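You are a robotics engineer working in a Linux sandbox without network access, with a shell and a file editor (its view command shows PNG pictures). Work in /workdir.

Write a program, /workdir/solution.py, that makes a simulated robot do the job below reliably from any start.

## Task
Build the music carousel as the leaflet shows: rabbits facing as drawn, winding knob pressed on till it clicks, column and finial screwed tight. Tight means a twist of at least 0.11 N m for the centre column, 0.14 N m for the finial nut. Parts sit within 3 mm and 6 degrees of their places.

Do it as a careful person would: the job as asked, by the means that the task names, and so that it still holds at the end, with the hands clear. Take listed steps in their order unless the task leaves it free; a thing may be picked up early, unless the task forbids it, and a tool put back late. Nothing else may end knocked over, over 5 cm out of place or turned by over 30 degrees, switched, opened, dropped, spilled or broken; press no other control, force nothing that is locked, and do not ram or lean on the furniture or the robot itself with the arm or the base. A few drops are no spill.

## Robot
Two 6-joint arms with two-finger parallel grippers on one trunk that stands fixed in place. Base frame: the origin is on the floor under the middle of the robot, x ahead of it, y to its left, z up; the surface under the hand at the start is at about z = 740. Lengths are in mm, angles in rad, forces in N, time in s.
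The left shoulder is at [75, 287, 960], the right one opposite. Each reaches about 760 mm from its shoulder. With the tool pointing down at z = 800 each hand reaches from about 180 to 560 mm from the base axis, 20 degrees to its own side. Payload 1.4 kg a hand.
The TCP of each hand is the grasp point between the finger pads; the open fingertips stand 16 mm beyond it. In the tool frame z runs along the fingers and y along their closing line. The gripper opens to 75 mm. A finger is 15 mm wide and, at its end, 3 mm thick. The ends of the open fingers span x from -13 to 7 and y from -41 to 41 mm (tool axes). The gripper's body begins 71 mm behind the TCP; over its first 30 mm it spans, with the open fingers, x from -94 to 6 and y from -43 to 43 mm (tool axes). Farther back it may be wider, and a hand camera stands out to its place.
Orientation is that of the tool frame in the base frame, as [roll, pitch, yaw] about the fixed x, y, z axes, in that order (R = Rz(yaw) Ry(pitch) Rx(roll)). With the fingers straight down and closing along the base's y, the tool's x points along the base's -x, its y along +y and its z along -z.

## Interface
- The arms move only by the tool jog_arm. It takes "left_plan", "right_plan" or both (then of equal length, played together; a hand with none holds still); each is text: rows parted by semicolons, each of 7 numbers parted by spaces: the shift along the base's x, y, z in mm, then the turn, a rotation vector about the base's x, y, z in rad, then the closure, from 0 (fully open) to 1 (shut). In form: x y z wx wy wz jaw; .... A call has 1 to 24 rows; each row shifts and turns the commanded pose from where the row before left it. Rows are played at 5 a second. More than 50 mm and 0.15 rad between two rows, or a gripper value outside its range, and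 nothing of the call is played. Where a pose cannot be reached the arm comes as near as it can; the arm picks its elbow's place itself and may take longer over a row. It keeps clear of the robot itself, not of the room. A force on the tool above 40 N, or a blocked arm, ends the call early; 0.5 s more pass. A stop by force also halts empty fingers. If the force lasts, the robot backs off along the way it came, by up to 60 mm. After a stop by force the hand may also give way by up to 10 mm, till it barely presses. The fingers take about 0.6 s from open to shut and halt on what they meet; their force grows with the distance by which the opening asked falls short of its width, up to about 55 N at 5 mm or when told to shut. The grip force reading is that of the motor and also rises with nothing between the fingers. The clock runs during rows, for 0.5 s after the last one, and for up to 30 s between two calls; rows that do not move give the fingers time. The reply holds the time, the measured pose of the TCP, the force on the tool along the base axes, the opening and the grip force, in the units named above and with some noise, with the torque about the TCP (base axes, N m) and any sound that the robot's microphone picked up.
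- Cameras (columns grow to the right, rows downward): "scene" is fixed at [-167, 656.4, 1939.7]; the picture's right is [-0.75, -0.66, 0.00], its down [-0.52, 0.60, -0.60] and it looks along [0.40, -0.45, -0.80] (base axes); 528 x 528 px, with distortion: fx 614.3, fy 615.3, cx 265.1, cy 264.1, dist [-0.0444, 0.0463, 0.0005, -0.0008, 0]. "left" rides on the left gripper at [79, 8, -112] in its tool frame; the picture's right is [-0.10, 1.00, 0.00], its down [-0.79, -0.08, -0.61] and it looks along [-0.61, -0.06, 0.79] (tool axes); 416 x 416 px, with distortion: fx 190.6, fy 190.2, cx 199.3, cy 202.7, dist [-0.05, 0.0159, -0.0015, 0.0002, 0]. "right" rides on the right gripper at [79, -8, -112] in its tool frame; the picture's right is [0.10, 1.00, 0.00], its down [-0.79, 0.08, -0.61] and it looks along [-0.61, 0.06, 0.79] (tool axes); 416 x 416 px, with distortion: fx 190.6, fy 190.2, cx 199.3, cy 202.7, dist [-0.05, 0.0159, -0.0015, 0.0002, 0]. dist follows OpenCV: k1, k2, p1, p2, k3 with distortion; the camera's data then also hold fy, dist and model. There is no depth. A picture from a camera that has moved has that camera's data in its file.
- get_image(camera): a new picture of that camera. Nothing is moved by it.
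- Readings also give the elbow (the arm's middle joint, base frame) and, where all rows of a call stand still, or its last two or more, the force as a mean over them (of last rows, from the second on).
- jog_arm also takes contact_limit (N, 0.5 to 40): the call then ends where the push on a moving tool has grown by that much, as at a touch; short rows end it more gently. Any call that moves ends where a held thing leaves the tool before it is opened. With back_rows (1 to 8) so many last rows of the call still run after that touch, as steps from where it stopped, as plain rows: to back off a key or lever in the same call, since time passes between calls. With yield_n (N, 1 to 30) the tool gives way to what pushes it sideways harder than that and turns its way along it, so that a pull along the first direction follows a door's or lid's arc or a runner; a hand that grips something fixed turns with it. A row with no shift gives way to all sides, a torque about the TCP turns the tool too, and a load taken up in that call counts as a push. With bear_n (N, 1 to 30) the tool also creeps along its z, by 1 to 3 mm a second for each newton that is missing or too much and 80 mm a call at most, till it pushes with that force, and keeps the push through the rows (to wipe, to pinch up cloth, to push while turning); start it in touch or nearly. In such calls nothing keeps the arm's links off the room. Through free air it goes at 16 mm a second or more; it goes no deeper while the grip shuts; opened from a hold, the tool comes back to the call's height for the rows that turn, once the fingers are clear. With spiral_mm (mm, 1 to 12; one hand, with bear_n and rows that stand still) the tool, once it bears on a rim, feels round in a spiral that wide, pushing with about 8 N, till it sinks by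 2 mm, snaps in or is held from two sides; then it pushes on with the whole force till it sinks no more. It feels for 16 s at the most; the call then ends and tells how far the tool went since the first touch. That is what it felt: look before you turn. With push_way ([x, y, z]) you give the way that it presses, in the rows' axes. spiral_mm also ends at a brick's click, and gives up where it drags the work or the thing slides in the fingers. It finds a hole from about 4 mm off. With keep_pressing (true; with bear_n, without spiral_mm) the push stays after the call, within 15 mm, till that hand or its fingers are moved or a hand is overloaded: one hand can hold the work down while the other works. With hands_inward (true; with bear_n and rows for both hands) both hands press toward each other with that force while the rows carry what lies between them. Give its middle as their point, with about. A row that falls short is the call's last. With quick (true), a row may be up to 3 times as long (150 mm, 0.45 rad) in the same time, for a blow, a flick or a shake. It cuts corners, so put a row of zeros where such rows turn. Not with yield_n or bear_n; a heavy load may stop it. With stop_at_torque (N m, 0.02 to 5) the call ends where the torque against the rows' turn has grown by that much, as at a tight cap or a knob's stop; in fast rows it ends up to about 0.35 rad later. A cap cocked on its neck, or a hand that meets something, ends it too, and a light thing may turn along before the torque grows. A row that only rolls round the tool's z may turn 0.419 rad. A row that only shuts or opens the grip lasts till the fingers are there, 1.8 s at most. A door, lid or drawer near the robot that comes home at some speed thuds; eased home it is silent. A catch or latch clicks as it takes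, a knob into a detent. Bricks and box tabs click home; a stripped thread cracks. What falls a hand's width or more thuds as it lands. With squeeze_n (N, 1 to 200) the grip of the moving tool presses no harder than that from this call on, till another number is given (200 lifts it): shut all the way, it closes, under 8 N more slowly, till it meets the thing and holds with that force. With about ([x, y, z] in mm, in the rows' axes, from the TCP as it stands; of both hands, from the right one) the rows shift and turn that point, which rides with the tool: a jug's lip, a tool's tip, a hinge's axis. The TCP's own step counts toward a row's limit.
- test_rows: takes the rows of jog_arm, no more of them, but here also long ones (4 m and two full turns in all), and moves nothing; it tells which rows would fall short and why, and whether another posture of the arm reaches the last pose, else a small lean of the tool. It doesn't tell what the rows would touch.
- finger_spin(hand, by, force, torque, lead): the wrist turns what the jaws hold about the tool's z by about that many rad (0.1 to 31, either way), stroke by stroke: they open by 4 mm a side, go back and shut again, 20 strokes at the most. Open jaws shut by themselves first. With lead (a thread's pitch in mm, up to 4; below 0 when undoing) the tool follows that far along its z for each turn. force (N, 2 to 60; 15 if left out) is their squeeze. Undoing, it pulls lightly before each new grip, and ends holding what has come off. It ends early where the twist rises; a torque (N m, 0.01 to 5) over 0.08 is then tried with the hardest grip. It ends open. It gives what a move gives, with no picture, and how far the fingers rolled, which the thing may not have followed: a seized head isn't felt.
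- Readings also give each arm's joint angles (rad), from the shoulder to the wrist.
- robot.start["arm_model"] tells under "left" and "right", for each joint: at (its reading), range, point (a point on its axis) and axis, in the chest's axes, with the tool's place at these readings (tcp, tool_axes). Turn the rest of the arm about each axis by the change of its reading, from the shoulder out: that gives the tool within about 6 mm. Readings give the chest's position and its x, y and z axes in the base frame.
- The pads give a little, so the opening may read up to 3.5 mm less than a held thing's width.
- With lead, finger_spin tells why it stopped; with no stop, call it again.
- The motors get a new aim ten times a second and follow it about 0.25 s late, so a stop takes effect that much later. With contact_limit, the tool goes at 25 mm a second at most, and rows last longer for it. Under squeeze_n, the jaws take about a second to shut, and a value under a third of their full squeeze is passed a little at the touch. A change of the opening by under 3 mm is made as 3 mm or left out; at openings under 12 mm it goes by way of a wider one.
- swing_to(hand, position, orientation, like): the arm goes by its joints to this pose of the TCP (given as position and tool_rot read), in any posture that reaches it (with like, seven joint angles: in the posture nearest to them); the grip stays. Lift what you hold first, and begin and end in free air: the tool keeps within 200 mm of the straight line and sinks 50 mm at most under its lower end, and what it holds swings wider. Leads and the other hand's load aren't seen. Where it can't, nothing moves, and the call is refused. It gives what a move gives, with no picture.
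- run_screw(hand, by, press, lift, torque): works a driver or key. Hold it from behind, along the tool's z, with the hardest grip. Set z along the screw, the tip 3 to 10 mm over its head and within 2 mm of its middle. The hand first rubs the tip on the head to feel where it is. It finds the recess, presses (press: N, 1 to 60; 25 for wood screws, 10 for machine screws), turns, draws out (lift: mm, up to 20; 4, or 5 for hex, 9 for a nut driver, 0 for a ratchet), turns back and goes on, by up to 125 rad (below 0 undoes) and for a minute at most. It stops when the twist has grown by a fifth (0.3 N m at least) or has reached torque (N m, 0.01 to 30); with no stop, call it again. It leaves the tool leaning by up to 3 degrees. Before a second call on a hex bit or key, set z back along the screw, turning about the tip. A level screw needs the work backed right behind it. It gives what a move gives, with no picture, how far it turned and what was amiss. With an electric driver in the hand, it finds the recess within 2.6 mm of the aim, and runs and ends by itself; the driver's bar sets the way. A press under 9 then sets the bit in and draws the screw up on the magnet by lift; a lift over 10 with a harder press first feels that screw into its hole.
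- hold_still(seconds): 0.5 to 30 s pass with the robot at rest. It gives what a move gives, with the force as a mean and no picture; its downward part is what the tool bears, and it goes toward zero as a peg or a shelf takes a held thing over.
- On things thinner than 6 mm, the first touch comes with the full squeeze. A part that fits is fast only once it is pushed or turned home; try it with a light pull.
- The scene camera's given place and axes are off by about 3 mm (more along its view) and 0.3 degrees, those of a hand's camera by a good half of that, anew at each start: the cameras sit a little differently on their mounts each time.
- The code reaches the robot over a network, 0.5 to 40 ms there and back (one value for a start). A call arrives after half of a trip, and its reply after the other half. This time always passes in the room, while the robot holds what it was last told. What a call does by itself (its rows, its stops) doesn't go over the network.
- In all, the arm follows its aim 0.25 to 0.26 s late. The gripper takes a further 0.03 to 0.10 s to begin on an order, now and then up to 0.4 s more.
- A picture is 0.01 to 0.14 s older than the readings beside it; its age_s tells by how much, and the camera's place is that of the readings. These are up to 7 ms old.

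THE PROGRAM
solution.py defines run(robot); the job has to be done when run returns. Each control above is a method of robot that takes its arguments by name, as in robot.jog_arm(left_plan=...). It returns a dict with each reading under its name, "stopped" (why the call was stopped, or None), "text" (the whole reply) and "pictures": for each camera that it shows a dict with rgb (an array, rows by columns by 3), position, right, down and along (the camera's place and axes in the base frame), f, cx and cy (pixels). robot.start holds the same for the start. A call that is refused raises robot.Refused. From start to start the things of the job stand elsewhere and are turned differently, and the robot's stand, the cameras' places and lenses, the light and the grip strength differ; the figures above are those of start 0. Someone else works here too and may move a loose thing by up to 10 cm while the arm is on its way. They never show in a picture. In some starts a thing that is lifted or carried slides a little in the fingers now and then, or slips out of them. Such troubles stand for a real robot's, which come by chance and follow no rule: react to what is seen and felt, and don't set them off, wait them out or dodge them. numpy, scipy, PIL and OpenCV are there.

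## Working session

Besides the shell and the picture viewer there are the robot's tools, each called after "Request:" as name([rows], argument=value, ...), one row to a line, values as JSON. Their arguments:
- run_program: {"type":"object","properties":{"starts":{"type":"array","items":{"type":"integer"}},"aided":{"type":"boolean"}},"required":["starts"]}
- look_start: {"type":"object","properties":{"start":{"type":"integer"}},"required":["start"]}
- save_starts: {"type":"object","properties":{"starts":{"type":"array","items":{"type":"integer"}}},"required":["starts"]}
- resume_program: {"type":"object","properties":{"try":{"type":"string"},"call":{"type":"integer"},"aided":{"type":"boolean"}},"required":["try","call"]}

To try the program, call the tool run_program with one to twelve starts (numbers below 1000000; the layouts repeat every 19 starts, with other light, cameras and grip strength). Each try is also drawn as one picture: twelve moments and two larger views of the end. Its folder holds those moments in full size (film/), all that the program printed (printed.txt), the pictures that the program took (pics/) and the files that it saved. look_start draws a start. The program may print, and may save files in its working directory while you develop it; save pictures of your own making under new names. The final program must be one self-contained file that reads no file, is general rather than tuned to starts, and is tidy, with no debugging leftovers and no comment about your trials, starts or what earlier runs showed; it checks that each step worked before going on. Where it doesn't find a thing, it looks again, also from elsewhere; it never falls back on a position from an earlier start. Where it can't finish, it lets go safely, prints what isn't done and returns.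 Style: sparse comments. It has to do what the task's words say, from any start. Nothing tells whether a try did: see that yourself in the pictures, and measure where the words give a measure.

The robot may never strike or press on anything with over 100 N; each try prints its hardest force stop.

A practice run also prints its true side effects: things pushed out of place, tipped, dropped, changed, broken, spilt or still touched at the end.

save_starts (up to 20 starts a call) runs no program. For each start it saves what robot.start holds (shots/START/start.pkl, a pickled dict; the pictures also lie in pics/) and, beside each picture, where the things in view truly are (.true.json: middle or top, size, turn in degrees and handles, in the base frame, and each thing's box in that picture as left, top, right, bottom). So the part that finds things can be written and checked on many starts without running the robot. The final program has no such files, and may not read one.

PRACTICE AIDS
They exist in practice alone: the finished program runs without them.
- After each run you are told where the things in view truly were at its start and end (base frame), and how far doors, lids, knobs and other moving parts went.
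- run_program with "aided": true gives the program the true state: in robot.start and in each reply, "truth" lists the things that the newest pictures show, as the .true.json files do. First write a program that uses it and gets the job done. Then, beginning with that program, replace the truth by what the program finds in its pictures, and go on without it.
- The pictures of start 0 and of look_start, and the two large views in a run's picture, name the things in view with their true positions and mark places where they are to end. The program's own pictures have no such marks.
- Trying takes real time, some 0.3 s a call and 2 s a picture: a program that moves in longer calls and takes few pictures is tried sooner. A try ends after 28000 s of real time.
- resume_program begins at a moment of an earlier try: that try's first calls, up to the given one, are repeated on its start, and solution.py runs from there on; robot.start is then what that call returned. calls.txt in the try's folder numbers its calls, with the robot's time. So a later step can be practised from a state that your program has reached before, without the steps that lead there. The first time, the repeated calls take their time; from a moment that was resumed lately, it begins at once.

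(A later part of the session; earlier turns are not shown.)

```bash
cd /workdir && cat dev/p1_shape.py dev/p2_parts.py dev/p3_view.py
```

```text
# ---------------------------------------------------------------- shapes

class Shape:
    """A rigid thing made of turned profiles and convex blocks."""

    def __init__(self):
        self.cones, self.hulls, self.circles, self.lines = [], [], [], []
        self.corners = []

    def turned(self, colour, profile, x=0.0, y=0.0, creases=None):
        """Profile points (r, z) run up the outside and inward over the top."""
        for a, b in zip(profile, profile[1:]):
            self.cones.append((x, y, *a, *b, *colour))
        for i, (r, z) in enumerate(profile):
            if r > 0 and (creases is None or i in creases):
                self.circles.append((x, y, r, z))
            self.corners += [(x - r, y - r, z), (x + r, y + r, z)]
        return self

    def tube(self, colour, outer, inner, z0, z1, x=0.0, y=0.0):
        self.turned(colour, [(outer, z0), (outer, z1), (inner, z1)], x, y)
        if inner:
            self.turned(np.multiply(colour, 0.35), [(inner, z1), (inner, z0), (0, z0 + 0.01)], x, y, creases=())
        return self

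    def block(self, colour, points, edges=True):
        P = np.array(points, float)
        planes = ConvexHull(P).equations
        planes = planes[np.sort(np.unique(planes.round(3) + 0.0, axis=0, return_index=True)[1])]
        self.hulls.append((planes, colour))
        on = (np.abs(P @ planes[:, :3].T + planes[:, 3]) < 0.02).astype(int)
        if edges:
            self.lines += [(P[i], P[j]) for i, j in zip(*np.nonzero(np.triu(on @ on.T >= 2, 1)))]
        self.corners += list(P)
        return self

    def box(self, colour, a, b, z0, z1, T=np.eye(4), edges=True):
        corners = [(x, y, z) for x in (-a / 2, a / 2) for y in (-b / 2, b / 2) for z in (z0, z1)]
        return self.block(colour, apply(T, corners), edges)

    def frame(self, colour, a, b, wall, z0, z1, T=np.eye(4)):
        """Four walls round an opening of a by b."""
        for s in (-1, 1):
            self.box(colour, a + 2 * wall, wall, z0, z1, T @ at(0, s * (b + wall) / 2), False)
            self.box(colour, wall, b, z0, z1, T @ at(s * (a + wall) / 2), False)
        for w in (0, wall):
            ring = [(sx * (a / 2 + w), sy * (b / 2 + w)) for sx, sy in ((-1, -1), (1, -1), (1, 1), (-1, 1))]
            for p, q in zip(ring, ring[1:] + ring[:1]):
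                for line in ([(*p, z0), (*q, z0)], [(*p, z1), (*q, z1)], [(*p, z0), (*p, z1)]):
                    self.lines.append(tuple(apply(T, line)))
        return self

    @cached_property
    def ball(self):
        lo, hi = np.min(self.corners, 0), np.max(self.corners, 0)
        return (lo + hi) / 2, norm(hi - lo) / 2

    @cached_property
    def outline(self):
        return self.edges(np.array([0, 0, 500.0]), 5)[0]

    def distance(self, P):
        """About how far each point lies outside the shape."""
        d = np.full(len(P), np.inf)
        for x, y, r0, z0, r1, z1, *_ in self.cones:
            if z1 > z0 + 0.05:
                side = np.hypot(P[:, 0] - x, P[:, 1] - y) - np.interp(P[:, 2], (z0, z1), (r0, r1))
                end = np.maximum(z0 - P[:, 2], P[:, 2] - z1)
                d = np.minimum(d, np.where((side > 0) & (end > 0), np.hypot(side, end), np.maximum(side, end)))
        for planes, _ in self.hulls:
            d = np.minimum(d, (P @ planes[:, :3].T + planes[:, 3]).max(1))
        return d

    def edges(self, eye, step):
        """Points and tangents along the creases and along the outline as seen from eye."""
        lines = list(self.lines)
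        for x, y, r0, z0, r1, z1, *_ in self.cones:
            if abs(z1 - z0) > 0.5:
                c = (r0 + (r1 - r0) * (eye[2] - z0) / (z1 - z0)) / (np.hypot(eye[0] - x, eye[1] - y) + 1e-9)
                for s in (-1, 1) if abs(c) < 1 else ():
                    a = np.arctan2(eye[1] - y, eye[0] - x) + s * np.arccos(c)
                    u, o = np.array([np.cos(a), np.sin(a), 0]), np.array([x, y, 0])
                    lines.append((o + r0 * u + [0, 0, z0], o + r1 * u + [0, 0, z1]))
        P, T = [], []
        for p, q in lines:
            n = int(norm(q - p) / step + 0.613)
            P.append(p + (q - p) * ((np.arange(n) + 0.5) / max(n, 1))[:, None])
            T.append(np.tile(unit(q - p), (n, 1)))
        for x, y, r, z in self.circles:
            n = int(2 * np.pi * r / step) + 3
            a = np.arange(n) * 2 * np.pi / n
            P.append(np.c_[x + r * np.cos(a), y + r * np.sin(a), np.full(n, z)])
            T.append(np.c_[-np.sin(a), np.cos(a), np.zeros(n)])
        return np.vstack(P), np.vstack(T)

    def cast(self, eye, D):
        """Distance, normal and colour where the rays from eye along D first meet the shape."""
        far, N, C = np.full(len(D), np.inf), np.zeros((len(D), 3)), np.zeros((len(D), 3))
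        for x, y, r0, z0, r1, z1, *colour in self.cones:
            ox, oy = eye[0] - x, eye[1] - y
            if abs(z1 - z0) < 0.05:
                t = (z0 - eye[2]) / (D[:, 2] + 1e-12)
                r = np.hypot(ox + t * D[:, 0], oy + t * D[:, 1])
                ok = (r >= min(r0, r1)) & (r <= max(r0, r1))
            else:
                k = (r1 - r0) / (z1 - z0)
                re = r0 + k * (eye[2] - z0)
                a = D[:, 0] ** 2 + D[:, 1] ** 2 - (k * D[:, 2]) ** 2 + 1e-12
                b = ox * D[:, 0] + oy * D[:, 1] - re * k * D[:, 2]
                disc = b * b - a * (ox * ox + oy * oy - re * re)
                t = (-b - np.sign(z1 - z0) * np.sqrt(np.abs(disc))) / a
                z = eye[2] + t * D[:, 2]
                ok = (disc > 0) & (z >= min(z0, z1)) & (z <= max(z0, z1))
            i = np.nonzero(ok & (t > 0) & (t < far))[0]
            if len(i):
                radial = unit(np.c_[ox + t[i] * D[i, 0], oy + t[i] * D[i, 1]])
                far[i], N[i], C[i] = t[i], unit(np.c_[radial * (z1 - z0), np.full(len(i), r0 - r1)]), colour
        for planes, colour in self.hulls:
            toward = D @ planes[:, :3].T + 1e-12
            t = -(planes[:, :3] @ eye + planes[:, 3]) / toward
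            enter = np.where(toward < 0, t, -np.inf)
            t_in = enter.max(1)
            i = np.nonzero((t_in < np.where(toward > 0, t, np.inf).min(1)) & (t_in > 0) & (t_in < far))[0]
            far[i], N[i], C[i] = t_in[i], planes[enter[i].argmax(1), :3], colour
        return far, N, C




# ---------------------------------------------------------------- the kit and the gripper

PINE, WALNUT, MAPLE, BARK = (205, 172, 118), (92, 62, 48), (185, 145, 85), (60, 42, 30)
BRASS, STEEL, AMBER, WHITE = (190, 138, 35), (140, 135, 125), (215, 148, 30), (215, 210, 195)
GREEN, FIR, PINK, BLUE, SLATE = (135, 190, 115), (38, 95, 48), (200, 105, 130), (100, 120, 135), (80, 95, 108)
DARK = (45, 44, 40)

SPINDLE, PIN, SHAFT = (20, 0), (-28, -17), (-58, -28)
TREES = ((-74, 18), (-52, 55))
SADDLES = [at(yaw=k * np.pi / 2) @ at(0, -36) for k in range(4)]
SOCKETS = [at(yaw=(k + 0.5) * np.pi / 2) @ at(49) for k in range(4)]

# What lies where on each tray.
LAYOUT = {
    "base tray": [("movement", 115, -105), ("large gear", -45, -95), ("small gear", 40, -100), ("deck", -50, 60),
                  ("tree", 110, 20), ("tree", 110, 90), ("knob", -125, -100)],
    "top tray": [("turntable", -85, 75), ("column", 122, -110), ("canopy", 60, 75), ("finial", 130, -15)]
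    + [("rabbit", -115 + 65 * k, -45) for k in range(4)] + [("pole", -115 + 55 * k, -110) for k in range(4)],
}


def tray_shape(name):
    s = Shape().box(BLUE, 312, 292, 0, 5, edges=False)
    rim = [(0, 0), (0, 10.1), (1.2, 11.3), (2.8, 11.3), (4, 10.1), (4, 0)]
    for side in (-1, 1):
        s.block(BLUE, [(end * 146, side * (150 - u), z) for u, z in rim for end in (-1, 1)])
        s.block(BLUE, [(side * (160 - u), end * 136, z) for u, z in rim for end in (-1, 1)])
    s.lines = [(p, q) for p, q in s.lines if norm(p - q) > 50]
    cups = {"tree": (8, 5, 5, 13.5), "pole": (8, 5.4, 5, 17), "column": (15, 12.4, 5, 14.7)}
    for kind, x, y in LAYOUT[name]:
        if kind in cups:
            s.tube(SLATE, *cups[kind], x, y)
        elif kind == "rabbit":
            s.frame(SLATE, 27, 13.2, 2.3, 5, 12, at(x, y))
    return s


def kit_shapes():
    S = {name: tray_shape(name) for name in LAYOUT}
    s = S["case"] = Shape().frame(WALNUT, 174, 134, 8, 0, 44).box(WALNUT, 174, 134, 0, 8)
    s.turned(BRASS, [(7.8, 8), (7.8, 26), (3.7, 26), (3.7, 88.5), (2.2, 90), (0, 90)], *SPINDLE)
    s.turned(BRASS, [(4.9, 8), (4.9, 26), (2.7, 26), (2.7, 39), (1.7, 40), (0, 40)], *PIN)
    s.frame(MAPLE, 44.5, 36.9, 2.4, 8, 12.5, at(*SHAFT))
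    s = S["movement"] = Shape().box((85, 80, 75), 41.2, 33.4, 0, 15.2).box(STEEL, 41.1, 33.3, 15, 15.25, edges=False)
    s.tube(BRASS, 10, 0, 18, 21.8).turned((170, 160, 145), [(2.9, 21.8), (2.9, 55.5), (1.9, 56.5), (0, 56.5)])
    S["small gear"] = Shape().turned(WHITE, [(21.5, 0), (21.5, 3.9), (7.9, 3.9)]).tube(WHITE, 7.9, 2.7, 3.9, 15)
    S["large gear"] = Shape().turned(AMBER, [(29, 0), (29, 3.7), (9.2, 3.7)]).tube(AMBER, 9.2, 4.2, 3.7, 15)
    s = S["deck"] = Shape().box(GREEN, 190, 150, 6, 11).tube(MAPLE, 12.9, 4.3, 11, 22, *SPINDLE)
    s.turned((30, 40, 25), [(4.4, 11.02), (0, 11.02)], *SHAFT)
    for place in TREES:
        s.tube(BARK, 7.8, 4, 11, 19, *place)
    s = S["tree"] = Shape().turned(BARK, [(4.2, 0), (4.2, 16)], creases=())
    s.turned(FIR, [(9, 16), (11.3, 20), (11.3, 33.5), (5, 46.8), (0, 49)], creases=(0,))
    S["knob"] = Shape().turned(BRASS, [(11.1, 0), (11.1, 15.4), (9.7, 17), (0, 17)])
    s = S["turntable"] = Shape().turned((150, 85, 85), [(58.1, 0), (58.1, 6)])
    s.turned(MAPLE, [(58.1, 6), (11, 6)], creases=()).tube(MAPLE, 11, 4.1, 6, 18)
    for saddle, socket in zip(SADDLES, SOCKETS):
        s.frame(PINK, 24.9, 11, 3.1, 6, 12.8, saddle).tube(BRASS, 7.1, 3.9, 6, 16.4, *socket[:2, 3])
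    s = S["column"] = Shape().turned(PINK, [(10.9, 58), (10.9, 71.6), (3.9, 71.6)])
    bands = (0, 12, 18, 32, 38, 52, 58)
    for k in range(6):
        s.turned(WHITE if k % 2 else PINK, [(10.9, bands[k]), (10.9, bands[k + 1])], creases=(0,))
    s.turned((140, 100, 25), [(3.9, 71.6), (3.9, 94.4), (2.9, 95.4), (0, 95.4)], creases=(1,))
    s = S["rabbit"] = Shape().box((165, 125, 65), 24.2, 9.7, 0, 11.6).box(PINK, 9, 10.7, 22, 30.4, at(-3.8))
    for outline in ([(-12.5, 12), (-13, 24), (-9, 29.5), (2, 30), (10.5, 24), (10, 12)],
                    [(-13, 15), (-18, 18), (-18, 20), (-13, 21.5)],
                    [(2, 30), (5, 33.5), (10.5, 35), (14, 33.5), (18, 29.5), (17.5, 26.5), (10.5, 24)],
                    [(5, 33.5), (2.5, 43), (4, 45), (9.5, 44.5), (10.5, 35)]):
        s.block(WHITE, [(x, y, z) for x, z in outline for y in (-5, 5)])
    S["pole"] = Shape().turned(BRASS, [(3.6, 0), (3.6, 67.2), (2.8, 68), (0, 68)], creases=(0, 1))
    s = S["canopy"] = Shape().turned((210, 160, 165), [(60, 0), (60, 10.8), (11.2, 24.6)])
    s.tube(PINK, 11.2, 4.2, 24.6, 34.8)
    S["finial"] = Shape().turned(BRASS, [(10.3, 0), (10.3, 11.7), (2.4, 25.4), (0, 25.4)])
    return S


SHAPES = kit_shapes()

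# A finger's sections in the tool frame: z, x of the back edge, y of the inner and of the outer face.
FINGER = np.array([(13.6, -4, -0.2, 2.7), (0, -19.1, 0.4, 5.2), (-12, -28.6, 0.9, 7.2), (-30, -43.6, 1.6, 14.5),
                   (-42, -53.3, 2.1, 19.6), (-50, -68, 2.5, 22.9), (-56, -94, 2.7, 23.7), (-63.3, -94, 3, 24.5)])
FRONT, TIP = 6.5, 16.0


def finger_shape(side, carriage):
    s = Shape()
    levels = [[(x, side * y, z) for x in (FRONT, back) for y in ys] for z, back, *ys in FINGER]
    for lower, upper in zip(levels, levels[1:]):
        s.block(DARK, lower + upper)
    if carriage:
        s.box(DARK, 48.5, 60.6, -69.5, -63.2, at(-19.8, -5.2 * side))
    return s


def palm_shape(side):
    s = Shape().box(DARK, 86, 81.6, -80, -70.6, at(-45, -2.7 * side)).box(DARK, 70, 73.4, -86.9, -80, at(-43.4))
    return s.turned(DARK, [(28.4, -170), (28.4, -86.9)], -44)


def gripper_points(opening):
    """Points over the fingers, the palm, the wrist and the camera, to keep clear of things."""
    P = []
    for z in np.arange(TIP, -65, -4):
        back, inner, outer = (np.interp(-z, -FINGER[:, 0], FINGER[:, k]) for k in (1, 2, 3))
        P += [(x, side * (opening / 2 + y), z) for side in (-1, 1) for y in (inner, outer)
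              for x in np.linspace(back, FRONT, int((FRONT - back) / 6) + 2)]
    P += [(x, y, z) for x in np.linspace(-94, 6, 14) for y in np.linspace(-43, 43, 12) for z in (-64, -100)]
    P += [(x, y, z) for x in (-110, -44, 10) for y in (-45, 0, 45) for z in (-140, -190)]
    P += [(x, y, z) for x in (20, 45, 65, 80, 98) for y in (-22, 0, 22) for z in (-98, -130)]
    return np.array(P)
# ---------------------------------------------------------------- pictures

OPPONENT = np.array([[1 / 3, 1 / 3, 1 / 3], [1.5, -1.5, 0], [0.7, 0.7, -1.4]])
UNKNOWN = -2


def sample(image, uv):
    flat = np.asarray(uv, np.float32).reshape(-1, 2)
    padded = np.resize(flat, (len(flat) // 1024 + 1, 1024, 2))
    got = cv2.remap(image, padded, None, cv2.INTER_LINEAR, borderMode=cv2.BORDER_REPLICATE)
    return got.reshape(-1, 3)[:len(flat)].reshape(*np.shape(uv)[:-1], 3)


class View:
    """A picture with its lens and its colour gradients."""

    def __init__(self, picture, smooth=0.7):
        self.rgb = np.asarray(picture["rgb"], np.float32)
        self.size = np.array(self.rgb.shape[1::-1])
        self.f = np.array([picture["f"], picture.get("fy", picture["f"])])
        self.c = np.array([picture["cx"], picture["cy"]])
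        self.dist = np.array(picture.get("dist", np.zeros(5)), float)
        u, _, vt = np.linalg.svd(np.array([picture[k] for k in ("right", "down", "along")], float).T)
        self.given = pose(u @ vt, picture["position"])
        self.mean = cv2.GaussianBlur(self.rgb, (0, 0), 2.5) + 14
        self.fine, self.wide = self.gradients(smooth), self.gradients(1.6)

    def gradients(self, sigma):
        soft = cv2.GaussianBlur(self.rgb, (0, 0), sigma)
        return [cv2.Scharr(soft, cv2.CV_32F, dx, 1 - dx, scale=1 / 32) for dx in (1, 0)]

    def project(self, P):
        """Pixels of points in the camera's frame."""
        x, y = np.moveaxis(np.clip(P[..., :2] / np.maximum(P[..., 2:], 1e-3), -1.8, 1.8), -1, 0)
        k1, k2, p1, p2, k3 = self.dist
        r2 = x * x + y * y
        s = 1 + r2 * (k1 + r2 * (k2 + r2 * k3))
        return self.c + self.f * np.stack([x * s + 2 * p1 * x * y + p2 * (r2 + 2 * x * x),
                                           y * s + 2 * p2 * x * y + p1 * (r2 + 2 * y * y)], -1)

    def rays(self, uv):
        P = np.c_[(uv - self.c) / self.f, np.ones(len(uv))]
        for _ in range(6):
            P[:, :2] += (uv - self.project(P)) / self.f
        return unit(P)

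    def inside(self, uv, margin=4):
        return np.all((uv > margin) & (uv < self.size - 1 - margin), -1)

    def across(self, gradients, uv, e):
        """How well the colour step at uv, across each edge of e, agrees with the expected one."""
        g = sample(gradients[0], uv) * e.normal[:, :1] + sample(gradients[1], uv) * e.normal[:, 1:]
        return (g / sample(self.mean, e.uv if gradients is self.fine else uv)) @ OPPONENT.T


def trace(items, camera, D):
    """Distance, shaded colour and item index for rays D (camera's frame); items are (shape, pose) pairs."""
    eye, D = camera[:3, 3], D @ camera[:3, :3].T
    far = np.where(D[:, 2] < -0.02, (TABLE - eye[2]) / np.minimum(D[:, 2], -0.02), 1e5)
    colour, up = np.tile(np.array(PINE, float), (len(D), 1)), np.ones(len(D))
    who = np.full(len(D), -1)
    for k, (shape, T) in enumerate(items):
        middle, radius = shape.ball
        o = apply(T, middle) - eye
        i = np.nonzero(o @ o - np.maximum(D @ o, 0) ** 2 < radius ** 2)[0]
        if len(i):
            t, N, C = shape.cast(apply(inv(T), eye), D[i] @ T[:3, :3])
            near = t < far[i] + 0.01
            i = i[near]
            far[i], colour[i], up[i], who[i] = t[near], C[near], N[near] @ T[2, :3], k
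    return far, colour * (0.66 + 0.34 * up[:, None]), who


class Edges:
    """The edge points of the wanted items that a camera should see, with the colour step across each."""

    def __init__(self, view, camera, items, wanted, spacing=2.5):
        parts = []
        for k in wanted:
            shape, T = items[k]
            eye = apply(inv(T), camera[:3, 3])
            step = spacing * max(norm(eye - shape.ball[0]), 100) / view.f[0]
            P, tangent = shape.edges(eye, step)
            C = inv(camera) @ T
            parts.append(np.c_[np.full(len(P), k), np.arange(len(P)), np.full(len(P), step), P, apply(C, P),
                               apply(C, P + 0.1 * tangent)])
        A = np.vstack(parts)
        A = A[(A[:, 8] > 20) & view.inside(view.project(A[:, 6:9]))]
        uv = view.project(A[:, 6:9])
        along = view.project(A[:, 9:12]) - uv
        distance = np.linalg.norm(A[:, 6:9], axis=1)
        normal = unit(along)[:, ::-1] * [1, -1]
        offsets = np.array([0.25, 1.0, -1.0, 3.0, -3.0, -0.25])[:, None, None]
        far, colour, who = trace(items, camera, view.rays((uv + offsets * normal).reshape(-1, 2)))
        far, colour, who = far.reshape(6, -1), colour.reshape(6, -1, 3), who.reshape(6, -1)
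        step = (colour[1] - colour[2]) / ((colour[1] + colour[2]) / 2 + 14) @ OPPONENT.T
        size = np.linalg.norm(step, axis=1)
        own = who == A[:, 0]
        covered = ((far < distance - 4) & ~own & (who >= 0)).any(0)
        keep = (np.maximum(far[0], far[5]) > distance - 1) & ~covered & (size > 0.15) & (own[1] | own[2])
        keep &= np.linalg.norm(along, axis=1) > 0.03 * view.f[0] / distance
        rival = sum(np.linalg.norm((colour[a] - colour[b]) / (colour[a] + 14) @ OPPONENT.T, axis=1)
                    for a, b in ((1, 3), (2, 4)))
        self.item, self.index, self.step = A[keep, 0].astype(int), A[keep, 1].astype(int), A[keep, 2]
        self.point, self.uv, self.normal = A[keep, 3:6], uv[keep], normal[keep]
        self.way, self.size = unit(step[keep]), size[keep]
        self.trust = (np.minimum(size / 0.6, 1) / (1 + 1.5 * rival / np.maximum(size, 0.1)))[keep]

    def subset(self, chosen):
        few = copy(self)
        few.__dict__ = {name: value[chosen] for name, value in vars(self).items()}
        return few

    def agreement(self, g):
        along = (g * self.way).sum(-1)
        return along - 0.4 * np.sqrt(np.maximum((g * g).sum(-1) - along ** 2, 0))

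    def score(self, view, uv):
        """From 0 to 1 for each point: whether its edge shows at uv."""
        s = self.agreement(view.across(view.wide, uv, self))
        return np.clip(s / (0.03 + 0.09 * self.size), -0.3, 1) * view.inside(uv, 1)

    def match(self, view, uv, reach):
        """The offset along each normal from uv to the edge in the picture, and its weight."""
        d = np.arange(-reach - 0.5, reach + 0.6, 0.5)
        g = view.across(view.fine, uv + d[:, None, None] * self.normal, self)
        s, a = self.agreement(g), (g * self.way).sum(-1)
        peak = (a[1:-1] >= a[:-2]) & (a[1:-1] > a[2:])
        merit = peak * np.maximum(s[1:-1], 0) * np.exp(-0.7 * (d[1:-1, None] / reach) ** 2)
        k, i = merit.argmax(0) + 1, np.arange(len(uv))
        curve = np.minimum(a[k - 1, i] - 2 * a[k, i] + a[k + 1, i], -1e-9)
        offset = d[k] + np.clip(0.25 * (a[k - 1, i] - a[k + 1, i]) / curve, -0.3, 0.3)
        strength = np.clip((s[k, i] - 0.012) / (0.02 + 0.08 * self.size), 0, 1)
        return offset, self.trust * strength * (merit[k - 1, i] > 0)
```

```bash
cd /workdir && cat dev/build.py dev/devhook.py dev/L; for s in 2 4 15; do echo "== $s"; tail -n 14 runs/025_start$s/log.txt | cut -c1-220; done; grep -c TROUBLE runs/025_*/log.txt
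```

```text
# build.py [last=K] [from=RUN:STEP] [extra=file] | final
import sys,glob,re
a=dict(x.split('=',1) if '=' in x else (x,1) for x in sys.argv[1:]); cfg={}
src=''.join(open(f).read() for f in sorted(glob.glob('/workdir/dev/p[0-9]_*.py')))
if 'last' in a: cfg['last']=int(a['last'])
if 'extra' in a: cfg['extra']=open(a['extra']).read()
if 'pre' in a: cfg['pre']=open(a['pre']).read()
if 'from' in a:
    r,k=a['from'].split(':'); f=glob.glob('/workdir/runs/%s*/ck%02d_*.pkl'%(r,int(k)))[0]
    cfg.update(ck=f,first=int(k),call=int(f[:-4].split('_')[-1])); print('resume',f.split('/')[-2],'call',cfg['call'])
if 'call' in a: cfg['call']=int(a['call'])
if 'first' in a: cfg['first']=int(a['first'])
if 'final' in a:
    import ast
    drop=set()
    for n in ast.walk(ast.parse(src)):
        if isinstance(n,ast.Expr) and isinstance(n.value,ast.Call) and getattr(n.value.func,'id','')=='log': drop|=set(range(n.lineno,n.end_lineno+1))
    src=''.join(l for i,l in enumerate(src.splitlines(True),1) if i not in drop)
else: src+=open('/workdir/dev/devhook.py').read().replace('@CFG@',repr(cfg))
compile(src,'s','exec'); open('/workdir/solution.py','w').write(src)


# ================= dev only
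import pickle, time, sys, os, traceback
np.set_printoptions(precision=2, suppress=True, linewidth=220)
CFG = @CFG@
class Rec:
    def __init__(s, r):
        s.r, s.start, s.n, s.f, s.t0, s.t = r, r.start, CFG.get('call', 0), open('calls.pkl', 'wb'), time.time(), 0
        s.Refused = r.Refused
        pickle.dump((0, 'start', {}, r.start, None), s.f)
    def __getattr__(s, name):
        if name.startswith('__'): raise AttributeError(name)
        def call(**kw):
            s.n += 1
            rep = getattr(s.r, name)(**kw)
            s.t = rep.get('time_s', s.t)
            slim = dict(rep)
            if slim.get('pictures'):
                slim['pictures'] = {k: dict(p, rgb=cv2.imencode('.png', np.asarray(p['rgb'], np.uint8))[1]) for k, p in rep['pictures'].items()}
            cmd = {a.hand: (a.command, a.lead) for a in JOB[0].arms} if JOB else None
            pickle.dump((s.n, name, kw, slim, cmd), s.f); s.f.flush()
            odd = [l for l in rep['text'].split('\n') if l and not l.startswith(('left_', 'right_', 'chest', 'time_s')) and 'joints allow' not in l]
            if name != 'get_image' and (rep.get('stopped') or odd): log('>>', name, rep.get('stopped'), odd)
            return rep
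        return call
JOB, REC, LOGF = [], [], open('log.txt', 'w')
def log(*a):
    print('[%d %.0fs]' % (REC[0].n, REC[0].t), *[round(float(x), 2) if isinstance(x, (float, np.floating)) else x for x in a], flush=True, file=LOGF)
def state():
    j = JOB[0]
    return dict(things=[(t.kind, t.pose(), t.seen, t.shown) for t in j.world.things],
                arms={a.hand: dict(q=a.q, errors=a.errors, play=a.play, cam=a.camera.pose(), tool=a.pose(), mount=a.camera.local, opening=a.opening, held=j.world.things.index(a.held) if a.held else None) for a in j.arms})
_observe = World.observe
OBS = []
def _obs(self, view, camera, wanted, screens=()):
    before = camera.pose(); t0 = time.time()
    r = _observe(self, view, camera, wanted, screens)
    if JOB:
        if not OBS: OBS.append(open('obs.pkl', 'wb'))
        pickle.dump((REC[0].n, getattr(camera.parent, 'hand', 'scene'), before, camera.pose(), state(), time.time() - t0), OBS[0]); OBS[0].flush()
    return r
World.observe = _obs
_recheck = World.recheck
def _rech(self, view, camera, *a):
    r = _recheck(self, view, camera, *a)
    pickle.dump((REC[0].n, getattr(camera.parent, 'hand', 'scene'), camera.pose(), camera.pose(), state(), 0), OBS[0]); OBS[0].flush()
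    return r
World.recheck = _rech
class Pk(pickle.Pickler):
    def persistent_id(s, o):
        if isinstance(o, Rec): return 'rec'
        if isinstance(o, type) and o.__name__ in ('Job', 'Arm', 'World', 'Thing', 'Shape', 'View'): return o.__name__
        for k, v in SHAPES.items():
            if o is v: return 'shape:' + k
class Un(pickle.Unpickler):
    def persistent_load(s, p): return REC[0] if p == 'rec' else SHAPES[p[6:]] if p.startswith('shape:') else globals()[p]
def checkpoint(k):
    with open('ck%02d_%d.pkl' % (k, REC[0].n), 'wb') as f: Pk(f).dump(JOB[0])
def run(robot):
    REC.append(Rec(robot))
    try:
        if 'ck' in CFG:
            job = Un(open(CFG['ck'], 'rb')).load(); JOB.append(job)
        else:
            job = Job(REC[0]); JOB.append(job); job.survey()
        if CFG.get('pre'): exec(CFG['pre'], dict(globals(), job=job))
        for k, (step, args) in enumerate(job.steps()):
            if k < CFG.get('first', 0): continue
            if k > CFG.get('last', 99): break
            checkpoint(k); log('==== step', k, step.__name__, getattr(args[0], 'kind', '') if args else '', 'real %.0f' % (time.time() - REC[0].t0))
            job.attempt(step, *args)
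        checkpoint(k + (k <= CFG.get('last', 99)))
        if CFG.get('extra'): exec(CFG['extra'], dict(globals(), job=job)); checkpoint(99)
    except Exception:
        print(traceback.format_exc().splitlines()[-1][:90]); log(traceback.format_exc())
        if JOB:
            checkpoint(98)
            for c in ('scene', 'left', 'right'): REC[0].get_image(camera=c)
    log('end real %.0f' % (time.time() - REC[0].t0))
#!/bin/bash
# L RUN [grep args]: log without settle lines
d=$(ls -d /workdir/runs/$1* | head -1); shift
grep -v settle $d/log.txt | grep "${@:-.}" | cut -c1-200
== 2
    ~~~~~~~~~~~^^^^^^^^^^^^^
  File "solution.py", line 1512, in attempt
    return step(*args)
  File "solution.py", line 1389, in mount
    self.carry(arm, part, hold, seat, entry)
    ~~~~~~~~~~^^^^^^^^^^^^^^^^^^^^^^^^^^^^^^
  File "solution.py", line 1296, in carry
    self.take(arm, part, hold, width, squeeze)
    ~~~~~~~~~^^^^^^^^^^^^^^^^^^^^^^^^^^^^^^^^^
  File "solution.py", line 1235, in take
    raise Trouble(f"the {part.kind} isn't where it was")
<run_path>.Trouble: the deck isn't where it was

[156 254s] end real 278
== 4
  File "solution.py", line 1495, in back_off
    arm.line(above(arm.pose(), 50), 9)
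    ~~~~~~~~^^^^^^^^^^^^^^^^^^^^^^^^^^
  File "solution.py", line 959, in line
    self.follow(self.straight(self.pose(), T, pace, point, push), rest)
    ~~~~~~~~~~~^^^^^^^^^^^^^^^^^^^^^^^^^^^^^^^^^^^^^^^^^^^^^^^^^^^^^^^^
  File "solution.py", line 923, in follow
    return self.play_rows(rows + [np.zeros(6)] * rest, **options)
           ~~~~~~~~~~~~~~^^^^^^^^^^^^^^^^^^^^^^^^^^^^^^^^^^^^^^^^
  File "solution.py", line 934, in play_rows
    raise Trouble(f"the {self.hand} arm was stopped: {cause}")
<run_path>.Trouble: the left arm was stopped: out of reach

[18 31s] end real 32
== 15
  File "solution.py", line 1483, in back_off
    self.travel(arm, above(home.pose() @ inv(part.local), 32))
    ~~~~~~~~~~~^^^^^^^^^^^^^^^^^^^^^^^^^^^^^^^^^^^^^^^^^^^^^^^
  File "solution.py", line 1074, in travel
    arm.follow(up + arm.arc(a, b) + down)
    ~~~~~~~~~~^^^^^^^^^^^^^^^^^^^^^^^^^^^
  File "solution.py", line 923, in follow
    return self.play_rows(rows + [np.zeros(6)] * rest, **options)
           ~~~~~~~~~~~~~~^^^^^^^^^^^^^^^^^^^^^^^^^^^^^^^^^^^^^^^^
  File "solution.py", line 934, in play_rows
    raise Trouble(f"the {self.hand} arm was stopped: {cause}")
<run_path>.Trouble: the right arm was stopped: out of reach

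[450 670s] end real 984
runs/025_start10/log.txt:1
runs/025_start13/log.txt:0
runs/025_start15/log.txt:1
runs/025_start2/log.txt:5
runs/025_start20/log.txt:1
runs/025_start4/log.txt:1
runs/025_start6/log.txt:0
runs/025_start9/log.txt:0
```

```bash
cd /workdir && for s in 4 15; do echo "== $s"; grep -B6 -A6 TROUBLE runs/025_start$s/log.txt | cut -c1-330; done; for s in 10 20 2; do echo "== $s"; grep -B7 -A3 TROUBLE runs/025_start$s/log.txt | grep -v settle | cut -c1-200 | head -40; done
```

```text
== 4
[3 8s] spot [335.   -12.77]
[3 8s] choose case 1.02 ('left', 'tilt', np.float64(9.999999999999995), [array([-0.38,  1.15,  0.84,  0.99, -0.06, -0.32]), array([-0.68,  0.52,  2.02,  0.47, -0.1 , -0.62])])
[11 26s] seen case 0.78 597.64 0.58
[12 28s]   settle [ 4.87 -2.78  3.67]
[13 29s]   settle [10.15 -3.28 12.55]
[14 30s]   settle [ 7.02 -4.04 11.12]
[14 30s] TROUBLE the left arm doesn't get to where it should
[15 31s] >> jog_arm None ["left hand out of reach, approached as far as the arm can: row 1 (row 1: the arm can't take that pose from this posture; short by 5.0 mm and 0.035 rad)"]
[15 31s] Traceback (most recent call last):
  File "solution.py", line 1512, in attempt
    return step(*args)
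  File "solution.py", line 1277, in draw_case
    self.take(arm, self.case, hold, 8, 25)
== 15
[442 664s] align [-1.94 -2.52  0.93]
[443 666s] >> jog_arm None ['head pan, tilt: [0.016, 0.984]']
[443 666s]   settle [-1.67 -1.23  2.08]
[444 667s] >> jog_arm None ['head pan, tilt: [0.016, 0.984]']
[444 667s]   settle [2.84 2.05 3.72]
[445 668s] >> jog_arm None ['right hand out of reach, approached as far as the arm can: row 1 (row 1: joint 4 at its end (1 is at the shoulder); short by 7.0 mm and 0.0 rad)', 'head pan, tilt: [0.016, 0.984]']
[445 668s] TROUBLE the right arm was stopped: out of reach
[446 669s] >> jog_arm None ['head pan, tilt: [0.016, 0.984]']
[447 670s] >> jog_arm None ['right hand out of reach, approached as far as the arm can: row 1 (row 1: joint 4 at its end (1 is at the shoulder); short by 25.0 mm and 0.052 rad)', 'head pan, tilt: [0.016, 0.984]']
[447 670s] Traceback (most recent call last):
  File "solution.py", line 1512, in attempt
    return step(*args)
  File "solution.py", line 1390, in mount
== 10
[145 220s] align [-0.49  0.44  0.05]
[146 223s] entered [-0.75  0.04  0.83] level 8
[147 223s] down [-0.26  0.15  0.78] 0.54
[151 228s] aside 0.4 22.46 -0.12
[153 232s]   stays tree 2.12 2.88 9.62 [ 0.46  0.85 -0.09 -2.43  1.24  0.  ]
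[153 232s] placed tree [-0.01  0.19  0.22 -0.71 -0.31  0.  ] 0.19 11.24 0.23
[153 232s] TROUBLE the tree has left its seat
[157 240s] check case 315.28 213.04
[157 240s] check base tray 363.06 354.79
[157 240s] check top tray 1096.46 554.12
== 20
[596 892s] align [-0.96  0.05 -2.79]
[598 894s] align [ 0.26 -0.    0.41]
[600 895s] grip 21.8 22.4 [-0.49 -0.13 -0.03  0.47 -0.25 -0.15] 0.81
[602 897s] held 0.7 259.79 [-0.47 -0.13 -0.09  0.31 -0.31 -0.37] 21.8
[603 900s] >> jog_arm None ['right hand out of reach, approached as far as the arm can: row 6 (row 6: joint 4 at its end (1 is at the shoulder); short by 11.0 mm and 0.0 rad)']
[603 900s] TROUBLE the right arm was stopped: out of reach
== 2
[13 30s] poor case 609.17 19.5
[13 30s]   stays case 19.5 19.41 610.17 [ 0.  0.  0. -0.  0.  0.]
[13 30s]   moved case 19.5 369.55 415.69 [ 41.12 -63.83  -0.01   0.     0.     0.93]
[13 30s] seen case 0.89 415.69 0.77
[16 36s] TROUBLE the left arm doesn't get to where it should
[20 46s] check case 289.95 264.13
[20 46s] check base tray 653.83 609.39
[20 46s] check top tray 1120.07 1005.68
--
[124 199s] seen deck 0.93 468.07 0.82
[127 203s] align [-0.38 -0.61 -0.27]
[129 204s] grip 25.0 25.7 [ 0.08 -0.33  0.81  0.03 -0.22 -0.35] 0.89
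[131 206s] held 0.86 450.76 [ 0.05 -0.16  1.03  0.12 -0.3  -0.28] 25.0
[132 209s] >> jog_arm stopped in row 4 (left hand): the held thing left the tool; the commanded pose is now the measured one ['stopped in row 4 (left hand): the held thing left the tool; the commanded
[132 209s] TROUBLE the left arm was stopped: stopped in row 4 (left hand): the held thing left the tool; the commanded pose is now the measured one
[136 217s] check case 360.83 300.13
[136 217s] check base tray 332.98 317.99
[136 217s] check top tray 1114.38 1002.07
[136 217s] choose deck 1.4 ('left', 'tilt', np.float64(14.0), [array([0.15, 0.87, 1.11, 0.95, 0.14, 0.6 ]), array([-0.84,  0.72,  1.54,  0.67, -0.12, -0.49])])
[139 224s] seen deck 0.02 404.07 0.04
[139 224s]   stays deck 7.13 7.14 404.07 [ 0.  0.  0. -0. -0.  0.]
[139 224s] TROUBLE the deck isn't where it was
[143 232s] check case 361.16 301.66
[143 232s] check base tray 332.98 317.99
[143 232s] check top tray 1114.63 1005.57
[143 232s] choose deck 1.4 ('left', 'tilt', np.float64(14.0), [array([0.15, 0.87, 1.11, 0.95, 0.14, 0.6 ]), array([-0.84,  0.72,  1.54,  0.67, -0.12, -0.49])])
[146 239s] seen deck 0.02 405.33 0.04
[146 239s]   stays deck 8.62 8.64 405.32 [ 0.  0.  0.  0. -0. -0.]
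[146 239s] TROUBLE the deck isn't where it was
[150 247s] check case 359.77 303.29
[150 247s] check base tray 332.98 317.99
[150 247s] check top tray 1115.22 1007.06
[150 247s] choose deck 1.4 ('left', 'tilt', np.float64(14.0), [array([0.15, 0.87, 1.11, 0.95, 0.14, 0.6 ]), array([-0.84,  0.72,  1.54,  0.67, -0.12, -0.49])])
[153 254s] seen deck 0.02 406.16 0.03
[153 254s]   stays deck 7.77 7.76 406.16 [ 0.  0.  0.  0. -0. -0.]
[153 254s] TROUBLE the deck isn't where it was
[153 254s] Traceback (most recent call last):
  File "solution.py", line 1612, in run
    job.attempt(step, *args)
```

```bash
cd /workdir && cat dev/lib.py dev/show.py dev/tr.py dev/fc.py dev/sl.py; ls runs/025_start6 | head -50
```

```text
import pickle,sys,json,time,glob,os
for f in sorted(glob.glob('/workdir/dev/p[0-9]_*.py')): exec(compile(open(f).read(),f,'exec'))
np.set_printoptions(precision=2, suppress=True, linewidth=200)
exec(open('/workdir/dev/lib0.py').read().split('linewidth=200)')[1])
def truth(s):
    th={}
    for f in glob.glob(f'/workdir/shots/{s}/pics/*.true.json'):
        for t in json.load(open(f))['things']: th.setdefault(t['name'],t)
    return th
# show.py RUN scale cols crop(0/1) n n n-m ... : pictures with the fitted model drawn in
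exec(open('/workdir/dev/lib.py').read())
def stream(f):
    with open(f,'rb') as h:
        while True:
            try: yield pickle.load(h)
            except Exception: return
def rundir(r): return sorted(glob.glob('/workdir/runs/%s*'%r))[0]
def picture(p): return p if np.ndim(p['rgb'])==3 else dict(p,rgb=cv2.imdecode(p['rgb'],1))
def gripper(hand,a):
    s=SIDE[hand]; return [(finger_shape(k,k!=s),a['tool']@at(0,k*a['opening']/2)) for k in (-1,1)]+[(palm_shape(s),a['tool'])]
if __name__=='__main__':
    d=rundir(sys.argv[1]); sc=float(sys.argv[2]); cols=int(sys.argv[3]); crop=int(sys.argv[4]); want=set()
    for x in sys.argv[5:]: want|=set(range(int(x.split('-')[0]),int(x.split('-')[-1])+1))
    calls={c[0]:c for c in stream(d+'/calls.pkl') if c[0] in want}; obs={o[0]:o for o in stream(d+'/obs.pkl') if o[0] in want}; ims=[]
    for n in sorted(obs):
        _,hand,before,cam,st,dt=obs[n]; v=View(picture(calls[n][3]['pictures'][hand]))
        items=[(SHAPES[k],T) for k,T,_,_ in st['things']]; m=len(items)
        if hand!='scene': items+=gripper(hand,st['arms'][hand])
        e=Edges(v,cam,items,range(m),3); off,w=e.match(v,e.uv,2)
        if os.environ.get('RAW'): e=e.subset(np.arange(0)); w=off=np.zeros(0)
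        a=overlay(v,e,w=w*(np.abs(off)<1.1),sc=sc,flip=hand!='scene')
        if hand=='scene': a=cv2.resize(a,(int(416*sc),)*2)
        if crop: a=a[int(160*sc):int(360*sc),int(115*sc):int(315*sc)].copy() if hand!='left' else a[int(160*sc):int(360*sc),int(100*sc):int(300*sc)].copy()
        cv2.putText(a,str(n),(4,16),0,0.55,(0,255,255),2); ims.append(a)
    cv2.imwrite('/workdir/v/a.png',tile(ims,cols)); print(sorted(obs))
# tr.py RUN word a-b : truth against the estimate for things whose name holds the word
__name__='x'
exec(open('/workdir/dev/show.py').read())
d=rundir(sys.argv[1]); words=sys.argv[2].split(','); a,b=map(int,sys.argv[3].split('-'))
obs={o[0]:o for o in stream(d+'/obs.pkl') if a<=o[0]<=b}
for c in stream(d+'/calls.pkl'):
    if c[0] in obs and c[3].get('truth'):
        tr=c[3]['truth']; tr=tr['things'] if isinstance(tr,dict) else tr
        for w in words:
            for t in tr:
                if w.replace('_',' ') in t['name']:
                    E=[(k,T,s) for k,T,s,_ in obs[c[0]][4]['things'] if w.replace('_',' ') in k]
                    k,T,s=min(E,key=lambda e:norm(apply(e[1],SHAPES[e[0]].ball[0])-t['centre']))
                    print(c[0],t['name'],np.round(t['centre']).astype(int),'yaw',t.get('yaw'),'tilt',t.get('tilt'),'| est-true',apply(T,SHAPES[k].ball[0])-t['centre'],'yaw %.1f tilt %.1f seen %.2f'%(yaw_of(T)/DEG,lean(T)/DEG,s))
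# fc.py RUN a-b : force, rows' sum and position per call
__name__='x'
exec(open('/workdir/dev/show.py').read())
d=rundir(sys.argv[1]); a,b=map(int,sys.argv[2].split('-'))
for n,name,kw,rep,cmd in stream(d+'/calls.pkl'):
    if a<=n<=b and name!='get_image':
        h='left' if 'left_plan' in kw else 'right'
        rows=np.array([[float(x) for x in r.split()] for r in kw.get(h+'_plan','0 0 0 0 0 0 0').split(';')])
        print(n,name[:4],h[0],len(rows),'sum',rows[:,:3].sum(0),(rows[:,3:6].sum(0)*1000).round(0),'pos',np.array(rep[h+'_position']),'cmd-pos',cmd[h][0][:3,3]-rep[h+'_position'],'F',np.array(rep[h+'_contact_force']),'M',np.array(rep[h+'_moment']))
# sl.py RUN... : true in-hand movement of held parts, and things that jumped
__name__='x'
exec(open('/workdir/dev/show.py').read())
for d in sorted(sum((glob.glob('/workdir/runs/%s*'%r) for r in sys.argv[1:]),[])):
    obs={o[0]:o for o in list(stream(d+'/obs.pkl'))[::(-1 if '024' in d else 1)]}; first={}; last=None; print('==',d.split('/')[-1])
    for c in stream(d+'/calls.pkl'):
        if c[0] not in obs or not c[3].get('truth') or obs[c[0]][1]=='scene': continue
        tr=c[3]['truth']; tr=tr['things'] if isinstance(tr,dict) else tr
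        st=obs[c[0]][4]; a=st['arms'][obs[c[0]][1]]
        if a['held'] is None: first={}; continue
        offs={}
        for i,(k,T,s,sh) in enumerate(st['things']):
            m=apply(T,SHAPES[k].ball[0]); C=[t for t in tr if k.split()[-1] in t['name'] and (k.split()[0] in t['name'])]
            if C:
                t=min(C,key=lambda t:norm(m-t['centre']))
                if norm(m-t['centre'])<25: offs[i]=(np.array(t['centre'])-m,t,sh*s,T)
        h=a['held']; others=[v for i,v in offs.items() if i!=h and v[2]>15]
        if h in offs and others:
            e=(offs[h][0]-np.median([v[0] for v in others],0))@a['tool'][:3,:3]; t=offs[h][1]
            rec=np.r_[e,(t.get('tilt') or 0)-lean(offs[h][3])/DEG]
            ref=first.setdefault(h,rec)
            if (norm(rec[:3]-ref[:3])>2.6 or abs(rec[3])>4 or norm(rec[:3])>4.5) and (last is None or last[0]!=h or norm(rec-last[1])>2):
                print(c[0],st['things'][h][0],'true-est in tool',e.round(1),'tilt',t.get('tilt'),'est %.0f'%(lean(offs[h][3])/DEG),'seen %.2f'%st['things'][h][2]); last=(h,rec)
calls.pkl
calls.txt
ck00_4.pkl
ck01_27.pkl
ck02_55.pkl
ck03_86.pkl
ck04_109.pkl
ck05_135.pkl
ck06_165.pkl
ck07_192.pkl
ck08_216.pkl
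ck09_247.pkl
ck10_270.pkl
ck11_357.pkl
ck12_386.pkl
ck13_412.pkl
ck14_445.pkl
ck15_476.pkl
ck16_504.pkl
ck17_526.pkl
ck18_556.pkl
ck19_581.pkl
ck20_608.pkl
ck21_630.pkl
ck22_797.pkl
ck23_799.pkl
film
film.png
log.txt
obs.pkl
pics
printed.txt
solution.py
```

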